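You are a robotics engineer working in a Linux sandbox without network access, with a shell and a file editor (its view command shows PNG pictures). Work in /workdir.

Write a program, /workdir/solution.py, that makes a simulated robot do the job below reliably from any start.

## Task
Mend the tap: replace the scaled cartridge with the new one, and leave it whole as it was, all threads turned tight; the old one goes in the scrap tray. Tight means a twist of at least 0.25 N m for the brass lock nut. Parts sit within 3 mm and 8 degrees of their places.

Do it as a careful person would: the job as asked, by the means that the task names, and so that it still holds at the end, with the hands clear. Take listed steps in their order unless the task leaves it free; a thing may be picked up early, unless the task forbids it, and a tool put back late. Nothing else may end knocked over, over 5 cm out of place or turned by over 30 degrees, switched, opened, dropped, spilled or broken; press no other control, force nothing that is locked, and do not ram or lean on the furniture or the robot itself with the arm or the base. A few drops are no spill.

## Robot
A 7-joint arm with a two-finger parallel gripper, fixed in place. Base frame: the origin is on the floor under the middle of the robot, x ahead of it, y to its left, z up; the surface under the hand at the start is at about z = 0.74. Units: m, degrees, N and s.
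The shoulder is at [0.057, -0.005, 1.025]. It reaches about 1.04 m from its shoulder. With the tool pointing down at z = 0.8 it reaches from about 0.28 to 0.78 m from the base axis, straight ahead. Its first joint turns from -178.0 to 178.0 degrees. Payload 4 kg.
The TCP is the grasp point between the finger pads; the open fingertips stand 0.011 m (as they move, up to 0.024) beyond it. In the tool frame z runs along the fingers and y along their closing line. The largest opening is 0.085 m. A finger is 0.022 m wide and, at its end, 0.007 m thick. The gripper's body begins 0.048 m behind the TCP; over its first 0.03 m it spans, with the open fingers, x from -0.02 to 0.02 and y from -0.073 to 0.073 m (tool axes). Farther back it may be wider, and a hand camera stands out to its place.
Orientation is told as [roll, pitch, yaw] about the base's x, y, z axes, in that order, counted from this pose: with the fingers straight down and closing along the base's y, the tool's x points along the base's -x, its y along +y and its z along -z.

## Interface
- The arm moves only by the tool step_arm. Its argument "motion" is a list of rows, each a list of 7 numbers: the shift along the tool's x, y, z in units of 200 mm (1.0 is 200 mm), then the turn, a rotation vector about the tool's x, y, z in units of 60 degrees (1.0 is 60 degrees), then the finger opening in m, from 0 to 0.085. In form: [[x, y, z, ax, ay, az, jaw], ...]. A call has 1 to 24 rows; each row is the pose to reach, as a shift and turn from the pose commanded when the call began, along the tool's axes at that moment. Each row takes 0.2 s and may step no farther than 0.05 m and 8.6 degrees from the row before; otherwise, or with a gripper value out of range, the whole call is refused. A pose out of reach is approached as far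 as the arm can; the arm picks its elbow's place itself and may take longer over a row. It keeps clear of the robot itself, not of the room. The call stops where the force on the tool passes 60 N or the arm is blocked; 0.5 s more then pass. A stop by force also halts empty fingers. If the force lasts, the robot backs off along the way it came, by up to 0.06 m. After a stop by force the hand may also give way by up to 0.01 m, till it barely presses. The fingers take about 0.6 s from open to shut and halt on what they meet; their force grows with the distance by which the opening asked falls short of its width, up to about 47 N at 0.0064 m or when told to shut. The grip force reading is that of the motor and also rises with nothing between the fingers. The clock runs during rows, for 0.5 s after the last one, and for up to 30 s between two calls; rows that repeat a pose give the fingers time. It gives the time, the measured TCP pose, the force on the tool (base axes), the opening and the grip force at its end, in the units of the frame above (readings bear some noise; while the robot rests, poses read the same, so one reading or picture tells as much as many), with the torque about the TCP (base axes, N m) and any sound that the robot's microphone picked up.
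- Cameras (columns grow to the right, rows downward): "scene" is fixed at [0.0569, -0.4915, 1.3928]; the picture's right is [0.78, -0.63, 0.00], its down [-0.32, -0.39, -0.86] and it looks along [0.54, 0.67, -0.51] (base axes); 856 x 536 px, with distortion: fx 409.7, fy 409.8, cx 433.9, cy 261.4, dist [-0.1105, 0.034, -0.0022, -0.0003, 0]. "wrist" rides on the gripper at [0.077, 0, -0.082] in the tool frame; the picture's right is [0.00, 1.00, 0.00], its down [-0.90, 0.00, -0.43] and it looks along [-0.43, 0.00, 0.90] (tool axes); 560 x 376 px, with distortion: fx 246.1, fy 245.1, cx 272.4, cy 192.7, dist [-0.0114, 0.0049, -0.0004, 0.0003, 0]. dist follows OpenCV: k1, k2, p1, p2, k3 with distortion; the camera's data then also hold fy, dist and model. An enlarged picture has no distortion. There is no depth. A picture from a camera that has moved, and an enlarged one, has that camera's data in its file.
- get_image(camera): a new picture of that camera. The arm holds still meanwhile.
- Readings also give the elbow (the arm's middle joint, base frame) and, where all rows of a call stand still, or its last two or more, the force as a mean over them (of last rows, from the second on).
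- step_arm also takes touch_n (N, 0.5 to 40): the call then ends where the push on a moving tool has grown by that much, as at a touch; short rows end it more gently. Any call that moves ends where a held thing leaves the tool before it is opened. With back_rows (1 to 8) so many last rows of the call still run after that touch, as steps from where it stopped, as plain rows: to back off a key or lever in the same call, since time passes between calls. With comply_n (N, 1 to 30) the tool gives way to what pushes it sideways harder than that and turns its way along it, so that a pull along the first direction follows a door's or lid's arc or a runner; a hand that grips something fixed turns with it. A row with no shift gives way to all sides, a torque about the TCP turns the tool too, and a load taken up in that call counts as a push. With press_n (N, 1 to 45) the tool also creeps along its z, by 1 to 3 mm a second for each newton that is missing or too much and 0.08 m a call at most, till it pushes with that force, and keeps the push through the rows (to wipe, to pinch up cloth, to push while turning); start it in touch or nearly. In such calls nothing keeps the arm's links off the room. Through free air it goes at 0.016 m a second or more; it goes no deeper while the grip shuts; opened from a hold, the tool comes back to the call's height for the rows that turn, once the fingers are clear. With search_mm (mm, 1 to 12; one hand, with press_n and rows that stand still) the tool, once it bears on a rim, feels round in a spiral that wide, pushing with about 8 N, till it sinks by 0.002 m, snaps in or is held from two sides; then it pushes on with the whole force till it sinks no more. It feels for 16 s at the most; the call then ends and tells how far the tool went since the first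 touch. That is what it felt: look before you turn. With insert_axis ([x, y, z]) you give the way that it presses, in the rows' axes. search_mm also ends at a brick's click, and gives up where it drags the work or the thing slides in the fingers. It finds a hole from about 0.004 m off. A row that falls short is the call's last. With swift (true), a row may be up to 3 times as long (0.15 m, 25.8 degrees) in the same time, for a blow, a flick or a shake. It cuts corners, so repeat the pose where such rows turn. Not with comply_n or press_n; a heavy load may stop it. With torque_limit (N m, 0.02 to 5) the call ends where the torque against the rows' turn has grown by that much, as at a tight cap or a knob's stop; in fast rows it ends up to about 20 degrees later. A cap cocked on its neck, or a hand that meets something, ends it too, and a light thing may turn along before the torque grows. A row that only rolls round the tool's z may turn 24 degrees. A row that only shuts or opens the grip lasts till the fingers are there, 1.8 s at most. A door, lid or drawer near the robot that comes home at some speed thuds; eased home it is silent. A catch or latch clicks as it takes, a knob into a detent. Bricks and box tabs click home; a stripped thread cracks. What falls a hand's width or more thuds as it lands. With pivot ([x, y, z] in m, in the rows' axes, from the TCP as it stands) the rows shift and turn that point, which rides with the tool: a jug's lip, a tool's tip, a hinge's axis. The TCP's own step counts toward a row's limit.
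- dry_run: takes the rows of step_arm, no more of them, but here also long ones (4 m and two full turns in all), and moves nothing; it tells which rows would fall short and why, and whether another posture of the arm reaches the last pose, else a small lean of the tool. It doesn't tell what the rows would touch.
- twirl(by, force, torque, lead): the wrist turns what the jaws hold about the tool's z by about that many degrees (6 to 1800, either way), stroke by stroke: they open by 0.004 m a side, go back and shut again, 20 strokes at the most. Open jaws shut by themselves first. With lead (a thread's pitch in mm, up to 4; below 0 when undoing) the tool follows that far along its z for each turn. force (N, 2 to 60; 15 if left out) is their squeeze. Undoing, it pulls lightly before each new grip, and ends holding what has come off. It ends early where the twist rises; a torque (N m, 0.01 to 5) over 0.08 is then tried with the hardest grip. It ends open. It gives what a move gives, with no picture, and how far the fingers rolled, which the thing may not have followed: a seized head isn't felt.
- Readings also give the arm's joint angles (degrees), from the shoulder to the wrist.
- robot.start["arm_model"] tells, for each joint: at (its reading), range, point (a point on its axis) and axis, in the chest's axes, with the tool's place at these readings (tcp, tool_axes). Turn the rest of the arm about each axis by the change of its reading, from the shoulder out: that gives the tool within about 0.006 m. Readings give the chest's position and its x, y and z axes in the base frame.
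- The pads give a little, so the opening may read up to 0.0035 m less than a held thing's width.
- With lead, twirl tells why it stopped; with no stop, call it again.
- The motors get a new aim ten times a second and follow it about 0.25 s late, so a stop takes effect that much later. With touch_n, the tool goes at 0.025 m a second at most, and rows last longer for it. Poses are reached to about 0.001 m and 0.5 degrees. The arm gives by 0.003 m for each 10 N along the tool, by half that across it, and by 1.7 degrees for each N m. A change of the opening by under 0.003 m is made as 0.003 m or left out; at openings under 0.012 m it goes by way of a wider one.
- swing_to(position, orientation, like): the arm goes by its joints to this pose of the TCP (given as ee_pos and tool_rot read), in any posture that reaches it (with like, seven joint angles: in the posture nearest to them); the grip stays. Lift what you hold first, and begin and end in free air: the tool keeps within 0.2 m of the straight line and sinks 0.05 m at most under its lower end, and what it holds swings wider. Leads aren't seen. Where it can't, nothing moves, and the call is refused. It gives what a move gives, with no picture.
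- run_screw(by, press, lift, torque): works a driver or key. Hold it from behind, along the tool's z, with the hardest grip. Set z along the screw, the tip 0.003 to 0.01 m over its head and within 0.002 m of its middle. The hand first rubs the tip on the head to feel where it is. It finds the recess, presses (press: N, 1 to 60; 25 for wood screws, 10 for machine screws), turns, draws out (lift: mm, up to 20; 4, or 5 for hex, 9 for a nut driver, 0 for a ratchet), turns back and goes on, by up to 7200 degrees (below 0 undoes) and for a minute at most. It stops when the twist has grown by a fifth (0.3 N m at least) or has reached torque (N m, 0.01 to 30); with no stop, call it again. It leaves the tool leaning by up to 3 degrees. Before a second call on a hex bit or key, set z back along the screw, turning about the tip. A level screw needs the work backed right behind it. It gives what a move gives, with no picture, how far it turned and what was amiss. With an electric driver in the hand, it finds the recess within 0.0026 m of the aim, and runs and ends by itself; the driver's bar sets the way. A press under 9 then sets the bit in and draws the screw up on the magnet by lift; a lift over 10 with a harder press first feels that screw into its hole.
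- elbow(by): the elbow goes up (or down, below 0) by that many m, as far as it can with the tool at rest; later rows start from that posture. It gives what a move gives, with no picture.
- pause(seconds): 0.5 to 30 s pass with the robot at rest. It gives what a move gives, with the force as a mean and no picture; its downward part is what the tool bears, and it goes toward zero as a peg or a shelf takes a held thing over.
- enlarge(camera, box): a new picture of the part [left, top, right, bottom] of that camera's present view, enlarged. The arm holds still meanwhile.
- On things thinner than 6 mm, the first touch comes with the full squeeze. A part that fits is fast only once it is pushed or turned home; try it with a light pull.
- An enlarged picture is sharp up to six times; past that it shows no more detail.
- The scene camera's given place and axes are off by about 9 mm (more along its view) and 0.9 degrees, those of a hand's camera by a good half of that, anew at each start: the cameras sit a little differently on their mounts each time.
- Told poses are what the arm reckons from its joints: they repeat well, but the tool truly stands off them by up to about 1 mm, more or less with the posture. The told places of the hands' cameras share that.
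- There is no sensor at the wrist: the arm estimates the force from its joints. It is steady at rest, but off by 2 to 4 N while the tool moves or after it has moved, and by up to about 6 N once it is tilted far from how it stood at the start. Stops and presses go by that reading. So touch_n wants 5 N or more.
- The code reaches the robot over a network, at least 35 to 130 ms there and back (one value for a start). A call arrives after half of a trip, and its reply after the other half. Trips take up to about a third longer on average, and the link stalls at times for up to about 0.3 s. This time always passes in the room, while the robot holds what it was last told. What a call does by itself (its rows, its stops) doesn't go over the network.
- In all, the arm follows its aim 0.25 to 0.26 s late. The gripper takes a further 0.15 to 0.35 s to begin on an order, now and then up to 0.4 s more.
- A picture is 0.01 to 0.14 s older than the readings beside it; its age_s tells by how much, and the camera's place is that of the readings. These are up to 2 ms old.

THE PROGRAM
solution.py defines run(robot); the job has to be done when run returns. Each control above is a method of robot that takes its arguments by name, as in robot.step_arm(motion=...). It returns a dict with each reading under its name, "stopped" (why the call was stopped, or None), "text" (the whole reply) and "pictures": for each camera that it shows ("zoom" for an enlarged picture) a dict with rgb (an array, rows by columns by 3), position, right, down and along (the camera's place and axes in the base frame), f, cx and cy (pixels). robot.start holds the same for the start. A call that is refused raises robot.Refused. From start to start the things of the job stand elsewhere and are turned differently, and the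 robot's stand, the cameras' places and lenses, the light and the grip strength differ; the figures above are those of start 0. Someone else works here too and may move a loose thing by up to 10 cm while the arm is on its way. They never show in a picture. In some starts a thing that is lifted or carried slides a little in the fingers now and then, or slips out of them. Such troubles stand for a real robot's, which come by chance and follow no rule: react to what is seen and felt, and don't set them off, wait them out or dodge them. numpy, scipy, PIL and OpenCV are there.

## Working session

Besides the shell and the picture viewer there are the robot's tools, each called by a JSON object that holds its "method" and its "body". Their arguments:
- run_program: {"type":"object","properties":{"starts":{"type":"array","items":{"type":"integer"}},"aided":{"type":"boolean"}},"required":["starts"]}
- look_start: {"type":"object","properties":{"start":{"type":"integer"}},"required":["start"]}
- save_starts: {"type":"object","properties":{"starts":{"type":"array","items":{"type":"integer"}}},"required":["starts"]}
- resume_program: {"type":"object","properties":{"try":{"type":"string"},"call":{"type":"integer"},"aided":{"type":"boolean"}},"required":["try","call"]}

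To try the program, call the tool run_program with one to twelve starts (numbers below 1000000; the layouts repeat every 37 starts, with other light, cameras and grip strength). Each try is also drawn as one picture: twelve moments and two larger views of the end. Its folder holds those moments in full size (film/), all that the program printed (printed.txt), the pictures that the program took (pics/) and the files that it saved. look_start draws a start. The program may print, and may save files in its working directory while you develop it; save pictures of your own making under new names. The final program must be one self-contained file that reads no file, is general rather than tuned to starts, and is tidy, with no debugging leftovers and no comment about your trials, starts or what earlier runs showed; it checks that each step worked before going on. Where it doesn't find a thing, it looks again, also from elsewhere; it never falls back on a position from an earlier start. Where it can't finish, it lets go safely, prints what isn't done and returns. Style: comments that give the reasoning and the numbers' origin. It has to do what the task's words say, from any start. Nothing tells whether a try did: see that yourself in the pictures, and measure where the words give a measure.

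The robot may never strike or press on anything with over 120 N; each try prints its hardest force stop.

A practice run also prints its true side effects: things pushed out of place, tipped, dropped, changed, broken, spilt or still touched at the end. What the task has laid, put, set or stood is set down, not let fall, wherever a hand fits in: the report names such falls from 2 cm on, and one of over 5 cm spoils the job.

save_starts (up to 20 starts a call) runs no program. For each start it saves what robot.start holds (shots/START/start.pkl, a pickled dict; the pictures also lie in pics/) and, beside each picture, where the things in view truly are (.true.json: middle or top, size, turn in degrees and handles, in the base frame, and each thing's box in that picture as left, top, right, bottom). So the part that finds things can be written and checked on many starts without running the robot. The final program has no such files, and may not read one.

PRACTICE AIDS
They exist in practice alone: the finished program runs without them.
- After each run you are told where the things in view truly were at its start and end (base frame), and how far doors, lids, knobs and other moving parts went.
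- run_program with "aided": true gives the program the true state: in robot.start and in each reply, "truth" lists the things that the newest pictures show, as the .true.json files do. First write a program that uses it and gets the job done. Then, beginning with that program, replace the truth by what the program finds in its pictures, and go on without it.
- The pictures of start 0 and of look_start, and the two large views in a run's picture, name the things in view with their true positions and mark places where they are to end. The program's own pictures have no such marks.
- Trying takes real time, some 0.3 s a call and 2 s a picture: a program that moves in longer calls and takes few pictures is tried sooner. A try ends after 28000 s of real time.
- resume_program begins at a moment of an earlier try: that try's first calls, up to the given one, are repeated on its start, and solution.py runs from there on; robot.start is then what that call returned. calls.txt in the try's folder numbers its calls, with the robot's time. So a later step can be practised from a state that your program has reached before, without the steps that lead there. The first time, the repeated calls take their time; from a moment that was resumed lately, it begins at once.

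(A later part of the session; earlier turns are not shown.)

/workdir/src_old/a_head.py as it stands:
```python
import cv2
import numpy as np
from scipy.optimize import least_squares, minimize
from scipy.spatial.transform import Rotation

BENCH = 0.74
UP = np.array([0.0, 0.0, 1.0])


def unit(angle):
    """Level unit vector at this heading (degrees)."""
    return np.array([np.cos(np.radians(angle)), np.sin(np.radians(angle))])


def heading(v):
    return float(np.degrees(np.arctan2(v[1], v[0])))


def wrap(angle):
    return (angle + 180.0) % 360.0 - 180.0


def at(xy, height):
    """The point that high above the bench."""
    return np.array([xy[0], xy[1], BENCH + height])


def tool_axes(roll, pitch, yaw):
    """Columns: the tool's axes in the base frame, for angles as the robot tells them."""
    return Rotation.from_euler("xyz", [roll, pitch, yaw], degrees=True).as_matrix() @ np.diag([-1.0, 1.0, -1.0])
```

```bash
cd /workdir && ls . dev runs && wc -l src/* && cat src/a_head.py src/b_things.py
```

```text
.:
__pycache__
dev
lib0.py
mont.py
pics
runs
shots
solution.py
src
src_old
start0
summ.py
t1.py

dev:
aided1.py
e1.py
e_pull.py
ed.py
fitshape.py
full.py
lg.sh
lib.py
log.py
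main.py
mk.sh
pm.py
shapes0.py
survey.py
survey2.py
t_b2.py
t_b3.py
t_blue.py
t_cal.py
t_cal2.py
t_g.py
t_lv.py
t_sh.py
t_sh2.py
t_survey.py
v0.py
x.sh

runs:
002_start1
004_start0
005_start0
006_start0
007_start0
008_start0
009_start0
010_start11
010_start13
010_start24
010_start32
010_start4
010_start6
011_start13
011_start24
011_start4
011_start6
012_start6
013_start0
013_start11
013_start18
013_start20
013_start21
013_start23
013_start24
013_start27
013_start28
013_start32
013_start33
013_start4
014_start0
014_start24
014_start4
014_start6
015_start0
015_start24
015_start4
016_start0
016_start24
016_start4
017_start24
017_start48
017_start55
017_start57
017_start58
017_start6
017_start65
017_start69
  125 src/a_head.py
   80 src/b_things.py
  117 src/c_view.py
   99 src/d_fit.py
   50 src/e_camera.py
   42 src/f_colour.py
  119 src/g_arm.py
  293 src/h_bench.py
  524 src/i_job.py
 1449 total
import contextlib
import itertools
import re
from collections import namedtuple

import cv2
import numpy as np
from scipy.optimize import least_squares
from scipy.spatial import ConvexHull
from scipy.spatial.transform import Rotation

BENCH = 0.74
UP = np.array([0.0, 0.0, 1.0])
MM = 0.001


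# ---------------------------------------------------------------------------------------------------- geometry

def unit(angle):
    """Level unit vector at this heading (degrees)."""
    return np.array([np.cos(np.radians(angle)), np.sin(np.radians(angle))])


def heading(v):
    return float(np.degrees(np.arctan2(v[1], v[0])))


def wrap(angle, period=360.0):
    return (angle + period / 2) % period - period / 2


def at(xy, height):
    """The point that high above the bench."""
    return np.array([xy[0], xy[1], BENCH + height])


def frame(pos=(0, 0, 0), yaw=0.0, pitch=0.0, roll=0.0):
    """A pose as a 4 x 4 matrix. A tool's frame has z up the fingers and x away from the camera, so that its
    angles are those that the robot tells; a part's frame sits in the middle of its foot, with x to its arm or lug."""
    pose = np.eye(4)
    pose[:3, :3] = Rotation.from_euler("xyz", [roll, pitch, yaw], degrees=True).as_matrix()
    pose[:3, 3] = pos
    return pose


def moved(pose, points):
    return np.asarray(points, float) @ pose[:3, :3].T + pose[:3, 3]


def shifted(pose, by):
    return frame(by) @ pose


def tilt_of(pose):
    return float(np.degrees(np.arccos(np.clip(pose[2, 2], -1, 1))))


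def drum(*profile, sides=32):
    """Corners of a turned solid, from (radius, height) pairs."""
    angles = np.linspace(0, 2 * np.pi, sides, endpoint=False)
    return np.concatenate([np.c_[r * np.cos(angles), r * np.sin(angles), np.full(sides, z)] for r, z in profile])


def block(xs, ys, zs):
    return np.array(list(itertools.product(xs, ys, zs)), float)


def lattice(xs, ys, zs):
    """Points at most 14 mm apart that fill a box."""
    return block(*(np.linspace(low, high, 2 + int(abs(high - low) / 14)) for low, high in (xs, ys, zs)))


class Shape:
    """A thing made of convex solids, with flat rings (x, y, z, radius, facing up or down) drawn on it. Given in mm."""

    def __init__(self, solids, rings=(), spacing=1.5):
        self.solids = [corners * MM for corners in solids]
        self.corners = np.concatenate(self.solids)
        self.planes, edges = [], []
        for corners in solids:
            hull = ConvexHull(corners)
            self.planes.append(np.unique(np.round(hull.equations, 5), axis=0) * [1, 1, 1, MM])
            for face, others in enumerate(hull.neighbors):
                for k, other in enumerate(others):
                    left, right = hull.equations[[face, other], :3]
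                    if other > face and left @ right < 0.9999:
                        edges.append((*corners[np.delete(hull.simplices[face], k)], left, right, left @ right < 0.87))
        for x, y, z, radius, facing in rings:
            ring = drum((radius, z), sides=32 if radius > 6 else 12) + [x, y, 0]
            edges += [(a, b, facing * UP, facing * UP, True) for a, b in zip(ring, np.roll(ring, 1, axis=0))]
        samples = []
        for a, b, left, right, sharp in edges:
            length = np.linalg.norm(b - a)
            count = max(1, round(length / spacing))
            samples += [np.r_[(a + (b - a) * (i + 0.5) / count) * MM, (b - a) / length, left, right, sharp, length / count]
                        for i in range(count)]
        self.samples = np.array(samples)
        self.filling = self.samples[::max(1, len(samples) // 300), :3]

    def outline(self, pose, eye):
        """Points on the creases and contours seen from the eye, their directions, and the mm that each stands for."""
        eye = moved(np.linalg.inv(pose), eye)
        rays = eye - self.samples[:, :3]
        left, right = (rays * self.samples[:, 6:9]).sum(axis=1) > 0, (rays * self.samples[:, 9:12]).sum(axis=1) > 0
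        seen = self.samples[(left != right) | (left & (self.samples[:, 12] > 0))]
        for planes in self.planes:
            # A ray is blocked if it is inside all of a solid's planes at once; 0.5 mm keeps a solid off its own edges.
            near = seen[:, :3] @ planes[:, :3].T + planes[:, 3] + 0.5 * MM
            far = planes[:, :3] @ eye + planes[:, 3] + 0.5 * MM
            cross = near / (near - far + 1e-12)
            enters = np.where(far < near, cross, 0.0).max(axis=1)
            leaves = np.where(far >= near, cross, 1.0).min(axis=1)
            seen = seen[enters >= leaves]
        return moved(pose, seen[:, :3]), seen[:, 3:6] @ pose[:3, :3].T, seen[:, 13]

    def resting(self, pose, level=0.0):
        """The pose, raised or lowered till the thing just touches the level that high above the bench."""
        return shifted(pose, (BENCH + level - moved(pose, self.corners)[:, 2].min()) * UP)

    def gap(self, pose, points):
        """How far each point stays off the thing, at least."""
        local = moved(np.linalg.inv(pose), points)
        return np.min([(local @ planes[:, :3].T + planes[:, 3]).max(axis=-1) for planes in self.planes], axis=0)


# ---------------------------------------------------------------------------------------------------- the things
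# All sizes are in mm, measured by laying these outlines over enlarged pictures and by feeling with the fingers.

def bar(start, end, width, thick):
    """A bar whose top face runs from start to end, (x, y, z) each, mostly along x."""
    return np.concatenate([block([0], (-width / 2, width / 2), (-thick, 0)) + point for point in (start, end)])


LEVER_SOLIDS = [drum((21, 0), (21, 21.5), (18.3, 26)), bar((12, 0, 21.5), (96, 0, 30.5), 19.5, 8)]
LEVER = Shape(LEVER_SOLIDS, [(8, 4.8, 27.3, 2.6, 1), (8, -4.8, 27.3, 2.6, 1)])
SHROUD = Shape([drum((27.5, 0), (27.5, 22.3), (27, 24.6), (25.7, 26.9), (23.4, 29), (20.4, 30.8), (16.6, 32.4))],
               [(0, 0, 32.4, 13.3, 1), (0, 0, 0, 25.5, -1)])
NUT = Shape([drum((23.2, 0), (23.2, 17.3))], [(0, 0, 17.3, 13, 1), (0, 0, 0, 20, -1)])
CARTRIDGE = Shape([drum((17.3, 0), (17.3, 36)), drum((12, 36), (12, 51)), block((-4.3, 4.3), (-4.3, 4.3), (51, 70.5)),
                   block((16.5, 20.6), (-4, 4), (27, 34))])

# The tap's frame lies on the bench under its axis, with x to the spout: plate, deck, body, spout and two hoses.
TAP_SOLIDS = [block((-50, 50), (-85, 85), (0, 2.5)), block((-50, 50), (-55, 55), (2.5, 26.5)), drum((27.5, 26.5), (27.5, 105)),
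              bar((20, 0, 68), (121, 0, 86), 31, 16), bar((-50, 19.5, 8), (-137, 33, 8), 10, 8), bar((-50, -19.5, 8), (-137, -33, 8), 10, 8)]
BOLTS = [(x, y, 5.5, 9, 1) for x in (-32, 32) for y in (-71, 71)]
TAP = Shape(TAP_SOLIDS + [drum((21, 105), (21, 122))], BOLTS)
WHOLE_TAP = Shape(TAP_SOLIDS + [drum((27.5, 105), (27.5, 123), (21, 137))] + [s + [0, 0, 141] for s in LEVER_SOLIDS], BOLTS)

TRAY = Shape([block((-65, 65), (side * 47, side * 50), (0, 30)) for side in (1, -1)]
             + [block((side * 62, side * 65), (-50, 50), (0, 30)) for side in (1, -1)])
TRAY_FLOOR, DECK = 0.004, 0.0265

# The leaflet leans back from its lower edge, which runs along y; the room behind it counts as taken.
LEAFLET = Shape([np.concatenate([block((-195, 0), (-215, 215), [0]), block((-195, -132), (-215, 215), [268])])], spacing=50)

PADS = Shape([block((-11, 11), (side * 42.5, side * 49.5), (-10.7, 26.8)) for side in (1, -1)])

# A place to grip, in m. width: between the pads; span: what they must open round; x: its place along the part's x;
# low, high: the stretch of the part's z that the fingertips may reach.
Handle = namedtuple("Handle", "width span x low high")
HUB, ARM, FACES = Handle(0.042, 0.042, 0, 0.0032, 0.0235), Handle(0.0195, 0.02, 0.037, 0.008, 0.025), Handle(0.026, 0.03, 0, 0.002, 0.024)
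NECK, BODY = Handle(0.024, 0.036, 0, 0.039, 0.07), Handle(0.0346, 0.041, 0, 0.003, 0.03)

# seat: its foot's height on the tap; entry: the height at which its foot is clear of the tap; handles: the one for
# the work first; rests: the (pitch, roll) in which it can lie. The lever also rests on its tip, and on its side.
Part = namedtuple("Part", "shape seat entry handles rests")
ROUND = [(0, 0), (180, 0), (90, 0)]
PARTS = {
    "lever": Part(LEVER, 0.141, 0.156, [HUB, ARM], [(0, 0), (17, 0), (-2, 180), (6.7, 90), (6.7, -90)]),
    "shroud": Part(SHROUD, 0.105, 0.156, [Handle(0.055, 0.055, 0, 0.0034, 0.026)], ROUND),
    "nut": Part(NUT, 0.108, 0.156, [Handle(0.048, 0.048, 0, 0.0026, 0.0147)], ROUND),
    "old cartridge": Part(CARTRIDGE, 0.085, 0.122, [NECK, BODY], [(0, 0), (90, 0)]),
    "new cartridge": Part(CARTRIDGE, 0.085, 0.122, [NECK, BODY], [(0, 0), (90, 0)]),
}
OLD, NEW = "old cartridge", "new cartridge"

# The nut's thread: three turns of 1.5 mm. The task's 0.25 N m plus the 0.2 N m by which the torque reading may err.
THREAD, PITCH, TIGHT = 1080.0, 0.0015, 0.45


def reach_of_tips(opening):
    """How far the fingertips stand beyond the TCP: 11 mm open, 24 mm shut, on the arc of the finger links."""
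    return 0.024 - 0.013 * (opening / 0.085) ** 2


def hand_points(opening):
    """Points that fill the fingers, knuckles, palm, camera and wrist, in the tool's frame."""
    pad, tip = opening / MM / 2, reach_of_tips(opening) / MM
    half = np.concatenate([lattice((-11, 11), (pad, pad + 7), (-tip, 37 - tip)), lattice((-14, 14), (pad + 7, pad + 24), (30 - tip, 48)),
                           lattice((-22, 22), (0, 64 + pad / 4), (48, 78)), lattice((-100, -55), (0, 26), (68, 110)),
                           lattice((-92, -50), (0, 48), (150, 195))])
    wrist = drum(*((45 + z / 30, z) for z in range(80, 360, 20)), sides=16)
    return np.concatenate([half, half * [1, -1, 1], wrist]) * MM


def grasp(handle, pose, yaw, pitch):
    """The tool's pose to hold a part. The point of the pads that is 11 mm from their tip and from either side lies
    on the handle's axis, as deep as their corners may go."""
    tool = frame((0, 0, 0), yaw, pitch)
    along = tool[:3, 2] @ pose[:3, 2]
    corner = 0.011 * (abs(along) + np.sqrt(max(0.0, 1 - along ** 2)))
    height = handle.low + corner if along > -0.1 else handle.high - corner
    return shifted(tool, moved(pose, (handle.x, 0, height)) + tool[:3, 2] * (reach_of_tips(handle.width) - 0.011))
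```

```bash
cd /workdir && cat src/g_arm.py src/h_bench.py
```

```text
# ---------------------------------------------------------------------------------------------------- the arm

class Setback(Exception):
    """A step went wrong in a way that another attempt may mend."""


class Arm:
    """Collects rows with to() and wait(), and sends them with run(). Its yaw is never wrapped: the twist, which is
    the yaw less the hand's bearing from the base, has to stay between 0 and 360, where the last joint ends."""

    FLIP = np.diag([-1.0, 1.0, -1.0])

    def __init__(self, robot):
        self.robot, self.reading, self.queue, self.unsent, self.heard = robot, robot.start, [], [], ""
        model = robot.start["arm_model"]
        self.shoulder = np.array([*model["point"][0][:2], model["point"][1][2]]) + robot.start["chest position"]
        self.jaw = min(0.085, self.reading["opening"])
        self.sync()

    def bearing(self, xy):
        return heading(np.asarray(xy)[:2] - self.shoulder[:2])

    def twist(self, tool):
        return (heading(tool[:, 0]) - self.bearing(tool[:3, 3])) % 360.0

    def too_far(self, tool):
        """Whether the arm, with its elbow up, would come within 7 mm of straight or 5 degrees of the wrist's limit
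        of 117. The lengths are those of the arm's model: upper arm, forearm, and from the wrist to the TCP."""
        upper, fore, hand = 0.421, 0.314, 0.31
        line = moved(tool, hand * UP) - self.shoulder
        span = np.linalg.norm(line)
        at_wrist = np.degrees(np.arccos(np.clip((span ** 2 + fore ** 2 - upper ** 2) / (2 * span * fore), -1, 1)))
        outward, rising = unit(heading((np.hypot(*line[:2]), line[2])) - at_wrist)
        forearm = np.r_[outward * unit(heading(line)), rising]
        return span > upper + fore - 0.007 or forearm @ tool[:3, 2] > -np.cos(np.radians(112))

    def here(self):
        return np.array(self.reading["ee_pos"], float)

    def force(self):
        return np.array(self.reading.get("mean force", self.reading["ft_force"]), float)

    def pose(self):
        return frame(self.pos, *self.angles)

    def sync(self):
        """After a stop, the robot's commanded pose is the measured one."""
        roll, pitch, yaw = self.reading["tool_rot"]
        # The last joint reads about the twist less 180, which tells on which side of its dead zone the hand is.
        about = self.bearing(self.here()) + self.reading["joint angles"][6] + 180.0
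        self.pos, self.angles = self.here(), np.array([about + wrap(yaw - about), pitch, roll])
        self.sent = self.pose()

    def state(self, pose):
        roll, pitch = heading((pose[2, 2], pose[2, 1])), -np.degrees(np.arcsin(pose[2, 0]))
        return np.r_[pose[:3, 3], self.bearing(pose[:3, 3]) + self.twist(pose), pitch, roll]

    def to(self, goal=None, yaw=None, jaw=None, step=0.045, turn=8.0):
        """A straight move to a point or a pose, by at most this step and turn a row."""
        start = np.r_[self.pos, self.angles]
        end = self.state(goal) if np.ndim(goal) == 2 else np.r_[self.pos if goal is None else goal, self.angles]
        end[3] = end[3] if yaw is None else yaw
        self.pos, self.angles, self.jaw = end[:3], end[3:], self.jaw if jaw is None else min(jaw, 0.085)
        count = max(1, int(np.ceil(max(np.linalg.norm((end - start)[:3]) / step, np.abs((end - start)[3:]).sum() / turn))))
        self.queue += [(start + (end - start) * i / count, self.jaw) for i in range(1, count + 1)]
        return self

    def wait(self, rows):
        self.queue += [(np.r_[self.pos, self.angles], self.jaw)] * rows
        return self

    def rows(self, queue):
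        """The rows as step_arm takes them, and whether one of them is so long that it needs 'swift'."""
        rows, spin, swift, last = [], np.zeros(3), False, self.sent
        axes = self.sent[:3, :3] @ self.FLIP
        for state, jaw in queue:
            pose = frame(state[:3], *state[3:])
            vector = Rotation.from_matrix(axes.T @ pose[:3, :3] @ self.FLIP).as_rotvec(degrees=True)
            spin = vector * (1.0 - 360.0 / np.linalg.norm(vector)) if np.linalg.norm(vector - spin) > 180.0 else vector
            step = np.linalg.inv(last) @ pose
            swift |= np.linalg.norm(step[:3, 3]) > 0.0495 or np.degrees(Rotation.from_matrix(step[:3, :3]).magnitude()) > 8.55
            rows.append(np.r_[axes.T @ (state[:3] - self.sent[:3, 3]) / 0.2, spin / 60.0, jaw].tolist())
            last = pose
        return rows, bool(swift), last

    def reaches(self, pose):
        """Asks the robot whether its joints allow this pose."""
        reply = self.robot.dry_run(motion=self.rows([(self.state(pose), self.jaw)])[0])
        return "fall short" not in reply["text"]

    def unwind(self, tool):
        """Swings to a pose in free air with the elbow up. With its shoulder turned aside, as it may start, the first
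        joint would run into its end later."""
        state = self.state(tool)
        like = [self.bearing(state[:3]), 25, 0, 57, 0, 98, self.twist(tool) - 180]
        self.reading = self.robot.swing_to(position=state[:3].tolist(), orientation=[state[5], state[4], wrap(state[3])], like=like)
        self.sync()

    def run(self, **options):
        """Sends the rows, 24 to a call. If the arm stops, tells why and keeps the rows that are left in 'unsent'."""
        queue, self.queue, self.heard = self.queue, [], ""
        for first in range(0, len(queue), 24):
            rows, swift, pose = self.rows(queue[first:first + 24])
            self.reading = self.robot.step_arm(motion=rows, **options, **({"swift": True} if swift else {}))
            self.sent, self.heard = pose, self.heard + self.reading.get("heard", "")
            stopped = self.reading["stopped"] or ("out of reach" if "out of reach" in self.reading["text"] else None)
            if stopped:
                row = re.search(r"row (\d+)", stopped)
                self.unsent = queue[first + (int(row[1]) - 1 if row else 0):]
                self.sync()
                return stopped
        return None

    def resume(self):
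        state = self.unsent[-1][0]
        self.queue, self.pos, self.angles = self.unsent, state[:3], state[3:]
        return self


# ---------------------------------------------------------------------------------------------------- the bench

class Bench:
    """Knows where everything is, looks for it, and moves the hand clear of it."""

    def __init__(self, robot):
        self.robot, self.arm, self.camera = robot, Arm(robot), Camera(robot.start)
        self.latest = View(robot.start["pictures"]["wrist"], self.camera, robot.start["opening"])
        self.colours = Colours(self.latest)
        self.tap = self.tray = self.leaflet = self.inland = None
        self.places = {}  # the poses of the parts that are neither held nor lost
        self.held = self.handle = self.in_hand = None  # the held part's name and handle, and its pose in the tool's frame
        self.stations, self.at_start = [], []

    # ------------------------------------------------------------------ moving

    def things(self):
        fixed = [(TAP, self.tap), (TRAY, self.tray), (LEAFLET, self.leaflet)]
        return [thing for thing in fixed if thing[1] is not None] + [(PARTS[n].shape, pose) for n, pose in self.places.items()]

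    def room(self, tool, opening, laden=True):
        """The least gap between the hand with its load and the things. Fingertips may come 10 mm nearer to the bench."""
        points = moved(tool, hand_points(opening))
        if self.held and laden:
            points = np.concatenate([points, moved(tool @ self.in_hand, PARTS[self.held].shape.filling)])
        return min([points[:, 2].min() - BENCH + 0.01] + [shape.gap(pose, points).min() for shape, pose in self.things()])

    def raised(self, tool, height):
        """The pose at that z or above, drawn toward the base as far as the arm's length demands."""
        tool = shifted(tool, max(0.0, height - tool[2, 3]) * UP)
        inward = np.r_[-0.002 * unit(self.arm.bearing(tool[:3, 3])), 0]
        for _ in range(150):
            if self.arm.too_far(tool):
                tool = shifted(tool, inward)
        return tool

    def fits(self, tool, opening, gap=0.004):
        """Whether the hand can come down to this pose, 40 degrees off the last joint's ends."""
        return (40 <= self.arm.twist(tool) <= 320 and not self.arm.too_far(tool)
                and self.room(tool, opening, laden=False) > gap and moved(tool, hand_points(opening))[:, 2].min() > BENCH + MM
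                and all(self.room(self.raised(tool, tool[2, 3] + rise), opening, laden=False) > gap for rise in (0.02, 0.05, 0.1))
                and (tilt_of(tool) < 20 or self.arm.reaches(tool)))

    def go(self, **options):
        """Runs the collected rows. Tells whether they ended at the touch or torque asked for; any other stop is a setback."""
        stopped = self.arm.run(**options)
        if stopped and "left the tool" in stopped:
            # Bare fingers that leave what they pressed on are stopped in the same words.
            stopped = (self.arm.wait(2).run() or stopped) if self.held else self.arm.resume().run(**options)
        if self.held and self.arm.reading["opening"] < 0.005:
            name, self.held = self.held, None
            raise Setback(f"the {name} slipped out of the fingers")
        if stopped and not (options and "asked" in stopped) and "search_mm" not in options:
            raise Setback(stopped)
        return bool(stopped)

    def travel(self, goal, jaw=None):
        """Goes to a pose by the lowest way that clears everything by 12 mm, so that a load is never high up."""
        arm, start = self.arm, self.arm.pose()
        opening = self.handle.width if self.held else max(arm.jaw, jaw or 0.0)
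        for height in np.arange(min(start[2, 3], goal[2, 3]), BENCH + 0.44, 0.015):
            up, down = self.raised(start, height), self.raised(goal, height)
            count = 3 + int(np.linalg.norm(up[:3, 3] - down[:3, 3]) / 0.015 + abs(arm.twist(up) - arm.twist(down)) / 12)
            way = np.linspace(arm.state(up), arm.state(down), count)[1:-1]
            if all(self.room(frame(state[:3], *state[3:]), opening) > 0.012 for state in way):
                break
        pace = {"step": 0.035, "turn": 12.0} if self.held else {"step": 0.065, "turn": 18.0}
        if up[2, 3] > start[2, 3] + MM:
            arm.to(up, **pace).wait(1)
        arm.to(down, jaw=jaw, **pace)
        if down[2, 3] > goal[2, 3] + MM:
            arm.wait(1).to(goal, **pace)
        arm.wait(2)
        self.go()

    # ------------------------------------------------------------------ looking

    def look(self):
        return View(self.robot.get_image(camera="wrist")["pictures"]["wrist"], self.camera, self.arm.reading["opening"])

    def zoom(self, point, size):
        """An enlarged picture that is 'size' metres high at this point."""
        wide = self.latest
        wide.told = tool_frame(self.arm.reading) @ self.camera.in_tool
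        whole = np.array(wide.rgb.shape[1::-1], float)
        half = whole / 2 * min(1.0, wide.focal[1] * size / np.linalg.norm(point - wide.eye()) / whole[1])
        middle = np.clip(wide.project(point), half, whole - half)
        reply = self.robot.enlarge(camera="wrist", box=[int(v) for v in np.r_[middle - half, middle + half]])
        return View(reply["pictures"]["zoom"], self.camera, self.arm.reading["opening"])

    def hover(self, xy, heights, yaw=None):
        """Brings the camera over a place, at the first of these heights where the hand has room."""
        outward = self.arm.bearing(xy) + 180
        opening = self.handle.width if self.held else 0.085
        for height, pitch, turned in itertools.product(heights, (0, 15, 30, 45), (outward if yaw is None else yaw, outward)):
            tool = frame((0, 0, 0), turned, pitch)
            tool = shifted(tool, at(xy, height) - moved(tool, self.camera.in_tool[:3, 3]))
            if self.room(tool, opening) > 0.012 and self.fits(tool, opening, 0.01):
                return self.travel(tool, None if self.held else 0.085)
        raise Setback("the camera can't get over the place")

    def station(self, bearing, pitch, twist=180):
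        """From 0.4 m up and 0.5 m out, a picture covers a metre of the bench, and the hand passes over the leaflet."""
        return frame(at(self.arm.shoulder[:2] + 0.49 * unit(bearing), 0.4), bearing + twist, pitch)

    def view_from(self, station):
        arm = self.arm
        self.travel(station, None if self.held else 0.085)
        if not self.held and abs(wrap(arm.reading["joint angles"][0] - arm.bearing(arm.pos))) > 45:
            with contextlib.suppress(self.robot.Refused):
                arm.unwind(station)
        return self.look()

    def spot_tap(self, view):
        """The tap's rough pose, from its dark plate and then its outline, of which 0.3 matches in a wide picture."""
        for cells in self.colours.patches(view, "dark", 2500, 0.02)[:3]:
            poses = [frame(at(cells.mean(axis=0), 0), yaw) for yaw in range(0, 360, 10)]
            pose, share = best_fit([view], WHOLE_TAP, poses, 0.07, [0, 1, 5], 0.004, 3)
            if share > 0.26 and match([view], WHOLE_TAP, pose)[1] > 900:
                return pose
        return None

    def spot_tray(self, views):
        """Notes the tray's pose if one of the views shows it, and tells whether one did."""
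        found = []
        for view in views:
            for cells in self.colours.patches(view, "red", 4000, 0.02)[:2]:
                poses = [frame(at(cells.mean(axis=0), 0), yaw) for yaw in range(0, 180, 6)]
                pose, share = best_fit([view], TRAY, poses, 0.04, [0, 1, 5], 0.003, 3)
                if pose is not None and len(cells) > 1500:
                    found.append((share * match([view], TRAY, pose)[1], pose))
        if found:
            self.tray = max(found, key=lambda f: f[0])[1]
        return bool(found)

    def map_bench(self, views):
        """Notes how far each place lies from the bench's edges, and where the leaflet stands."""
        grid = Grid(self.tap[:3, 3], 0.7, 0.004)
        votes, paper = np.zeros((2, grid.size, grid.size), int)
        for view in views:
            masks = self.colours.masks(view)
            beside = 1 - cv2.dilate(view.covered(WHOLE_TAP, self.tap), disc(11))
            votes += 3 * view.flat(masks["wood"] * beside, grid) - view.flat(view.clear() * beside, grid).astype(int)
            paper |= cv2.morphologyEx(view.flat(masks["paper"] * beside, grid), cv2.MORPH_OPEN, disc(5))
        # Closing by 0.2 m fills in stains and things.
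        top = cv2.morphologyEx(cv2.medianBlur((votes > 0).astype(np.uint8), 7), cv2.MORPH_CLOSE, disc(51))
        self.inland = grid, cv2.distanceTransform(top, cv2.DIST_L2, 5) * grid.cell
        local = moved(np.linalg.inv(self.tap), np.dstack([grid.xy, np.zeros_like(paper)]))
        behind = cv2.morphologyEx((paper * (local[..., 0] < -0.05)).astype(np.uint8), cv2.MORPH_CLOSE, disc(9))
        sheets = [c for c in grid.blobs(behind, 8000) if np.linalg.norm(c - self.tap[:2, 3], axis=1).min() < 0.4]
        if sheets:
            # The lower edge stands on the bench, so all views agree on it: it is the longest side that faces forward.
            hull = sheets[0][ConvexHull(sheets[0]).vertices]
            facing = [(np.linalg.norm(b - a), heading(b - a) - 90) for a, b in zip(hull, np.roll(hull, -1, axis=0))]
            front = heading(self.tap[:, 0])
            yaw = max(facing, key=lambda f: f[0] * (abs(wrap(f[1] - front)) < 40))[1]
            ahead, aside = sheets[0] @ unit(yaw), sheets[0] @ unit(yaw + 90)
            ends = aside[ahead > ahead.max() - 0.02]
            # Where only a part of the edge was seen, its end nearer to the tap is the sure one.
            near, far = sorted((ends.min(), ends.max()), key=lambda end: abs(end - self.tap[:2, 3] @ unit(yaw + 90)))
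            self.leaflet = frame(at(ahead.max() * unit(yaw) + (near + 0.21 * np.sign(far - near)) * unit(yaw + 90), 0), yaw)

    def survey(self):
        arm = self.arm
        bearing, side = arm.bearing(arm.pos), 90 if arm.twist(arm.pose()) < 180 else 270
        views = [View(self.robot.start["pictures"]["wrist"], self.camera, arm.jaw), self.view_from(self.station(bearing, 0, side))]
        self.tap = self.spot_tap(views[1])
        self.tap = self.spot_tap(views[0]) if self.tap is None else self.tap
        for turn in (0, 40, -40, 80, -80):
            if self.tap is None:
                self.tap = self.spot_tap(self.view_from(self.station(bearing + turn, 18)))
        if self.tap is None:
            raise Setback("the tap is nowhere to be seen")
        self.places = {name: self.seat(name) for name in ("lever", "shroud", "nut", OLD)}
        middle = arm.bearing(self.tap[:3, 3])
        side = 22 if wrap(arm.bearing(arm.pos) - middle) > 0 else -22
        self.stations = [self.station(middle + side, 15), self.station(middle, 28), self.station(middle - side, 15)]
        self.at_start = [self.view_from(station) for station in self.stations]
        self.hover(self.tap[:2, 3], (0.35, 0.39), heading(self.tap[:, 0]))
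        self.stations.append(arm.pose())
        self.at_start.append(self.look())
        views += self.at_start
        for view in views:
            self.camera.add(view, self.colours.masks(view)["wood"])
        self.camera.solve()
        close = self.zoom(moved(self.tap, (0.01, 0, 0.03)), 0.22)
        tap, share = best_fit([close], WHOLE_TAP, [self.tap @ frame(yaw=turn) for turn in (-3, 0, 3)], 0.03, [0, 1, 5])
        if share < 0.3:
            raise Setback("the tap doesn't look as it should")
        self.move_tap(tap)
        self.map_bench(views)
        self.spot_tray(self.at_start)
        leads = self.blue_leads(self.at_start)
        if leads:
            self.places[NEW] = frame(at(leads[0], 0))

    def seat(self, name):
        return self.tap @ frame(PARTS[name].seat * UP)

    def on_tap(self, name):
        return name in self.places and np.linalg.norm(self.places[name][:3, 3] - self.seat(name)[:3, 3]) < 0.01

    def move_tap(self, pose):
        mounted = [name for name in PARTS if self.on_tap(name)]
        self.tap = pose
        self.places.update({name: self.seat(name) for name in mounted})

    def level(self, xy):
        """The height of what a part would lie on at this place."""
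        for pose, half, height in ((self.tray, (0.062, 0.047), TRAY_FLOOR), (self.tap, (0.05, 0.055), DECK)):
            if pose is not None and (np.abs(moved(np.linalg.inv(pose), at(xy, 0))[:2]) < half).all():
                return height
        return 0.0

    def blue_leads(self, views):
        """Where the new cartridge may be, nearest to the tap first. The blue marks on lever and hose are too small to count."""
        patches = [cells for view in views for cells in self.colours.patches(view, "blue", 300, 0.025)]
        leads = self.distinct([cells.mean(axis=0) for cells in sorted(patches, key=len, reverse=True) if len(cells) < 1500])
        return sorted(leads, key=lambda xy: np.linalg.norm(xy - self.tap[:2, 3]))

    def change_leads(self, views):
        """Where the bench looks other than it did from the same stations at the start, apart from known things."""
        grid, patches = Grid(self.tap[:3, 3], 0.7, 0.002), []
        for now, then in zip(views, self.at_start):
            known = np.max([now.covered(shape, pose) for shape, pose in self.things() + [(WHOLE_TAP, self.tap)]], axis=0)
            valid = now.flat(now.clear() * (1 - cv2.dilate(known, disc(7))), grid, 0.0) * then.flat(then.clear(), grid, 0.0)
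            valid = cv2.erode(valid, disc(5)) * (self.inland[1][self.inland[0].cells(grid.xy)].T > 0) > 0
            change = now.flat(tints(now.rgb), grid) - then.flat(tints(then.rgb), grid)
            change = np.abs(change - np.median(change[valid], axis=0)) @ [1.0, 1.0, 0.6]
            mask = cv2.morphologyEx(((change > 0.25) & valid).astype(np.uint8), cv2.MORPH_CLOSE, disc(7))
            # The change lies on the bench in this map; a part's middle is 15 mm above it.
            patches += [(len(cells), now.on_level(now.project(at(cells.mean(axis=0), 0)), 0.015)[0])
                        for cells in grid.blobs(cv2.morphologyEx(mask, cv2.MORPH_OPEN, disc(3)), 300)]
        return self.distinct([xy for _, xy in sorted(patches, key=lambda p: -p[0])])

    def distinct(self, leads):
        kept = []
        for xy in leads:
            on_bench = np.linalg.norm(xy - self.arm.shoulder[:2]) < 0.95 and self.inland[1][self.inland[0].cells(xy)] > 0.012
            if on_bench and all(np.linalg.norm(xy - other) > 0.04 for other in kept):
                kept.append(xy)
        return kept

    def rest_poses(self, name, xy):
        """Every way in which the part can lie with its middle at this place."""
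        part, poses = PARTS[name], []
        for pitch, roll in part.rests:
            for yaw in [0] if part.rests is ROUND and pitch != 90 else range(0, 360, 6 if name == "lever" else 10):
                pose = frame((0, 0, 0), yaw, pitch, roll)
                corners = moved(pose, part.shape.corners)
                middle = (corners.min(axis=0) + corners.max(axis=0))[:2] / 2 * (name == "lever" or pitch == 90)
                poses.append(part.shape.resting(shifted(pose, at(xy - middle, 0)), self.level(xy)))
        return poses

    def examine(self, name, xy, yaw=None):
        """Looks closely for a part near a place. Notes its pose and gives the picture if it is there."""
        part = PARTS[name]
        for _ in range(2):
            self.hover(xy, (0.22, 0.26, 0.3, 0.35), yaw)
            view = self.zoom(at(xy, 0.02), 0.19 if name == "lever" else 0.125)
            pose, share = best_fit([view], part.shape, self.rest_poses(name, xy), 0.032, [0, 1, 5], tries=10)
            if share < 0.3:
                return None
            corners = moved(pose, part.shape.corners)
            middle = (corners.min(axis=0) + corners.max(axis=0)) / 2
            blue = self.colours.masks(view)["blue"][view.covered(part.shape, pose) > 0].mean()
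            others = [PARTS[other].shape.gap(place, middle[None])[0] for other, place in self.places.items() if other != name]
            if (blue > 0.25) != (name == NEW) or min(others, default=1.0) < 0.003:
                return None
            self.places[name] = pose
            if np.linalg.norm(middle[:2] - xy) < 0.022:
                break
            xy = middle[:2]
        return view

    def find(self, name):
        """Finds a loose part: where it was left, or else anywhere on the bench. Gives the picture, or None."""
        if name in self.places:
            pose = self.places[name]
            lever = name == "lever"
            view = self.examine(name, moved(pose, (0.037 * lever, 0, 0.01))[:2], heading(pose[:, 0]) if lever else None)
            if view:
                return view
            del self.places[name]
        views = [self.view_from(station) for station in self.stations]
        self.spot_tray(views)
        for xy in (self.blue_leads(views) if name == NEW else self.change_leads(views))[:6]:
            view = self.examine(name, xy)
            if view:
                return view
        return None
```

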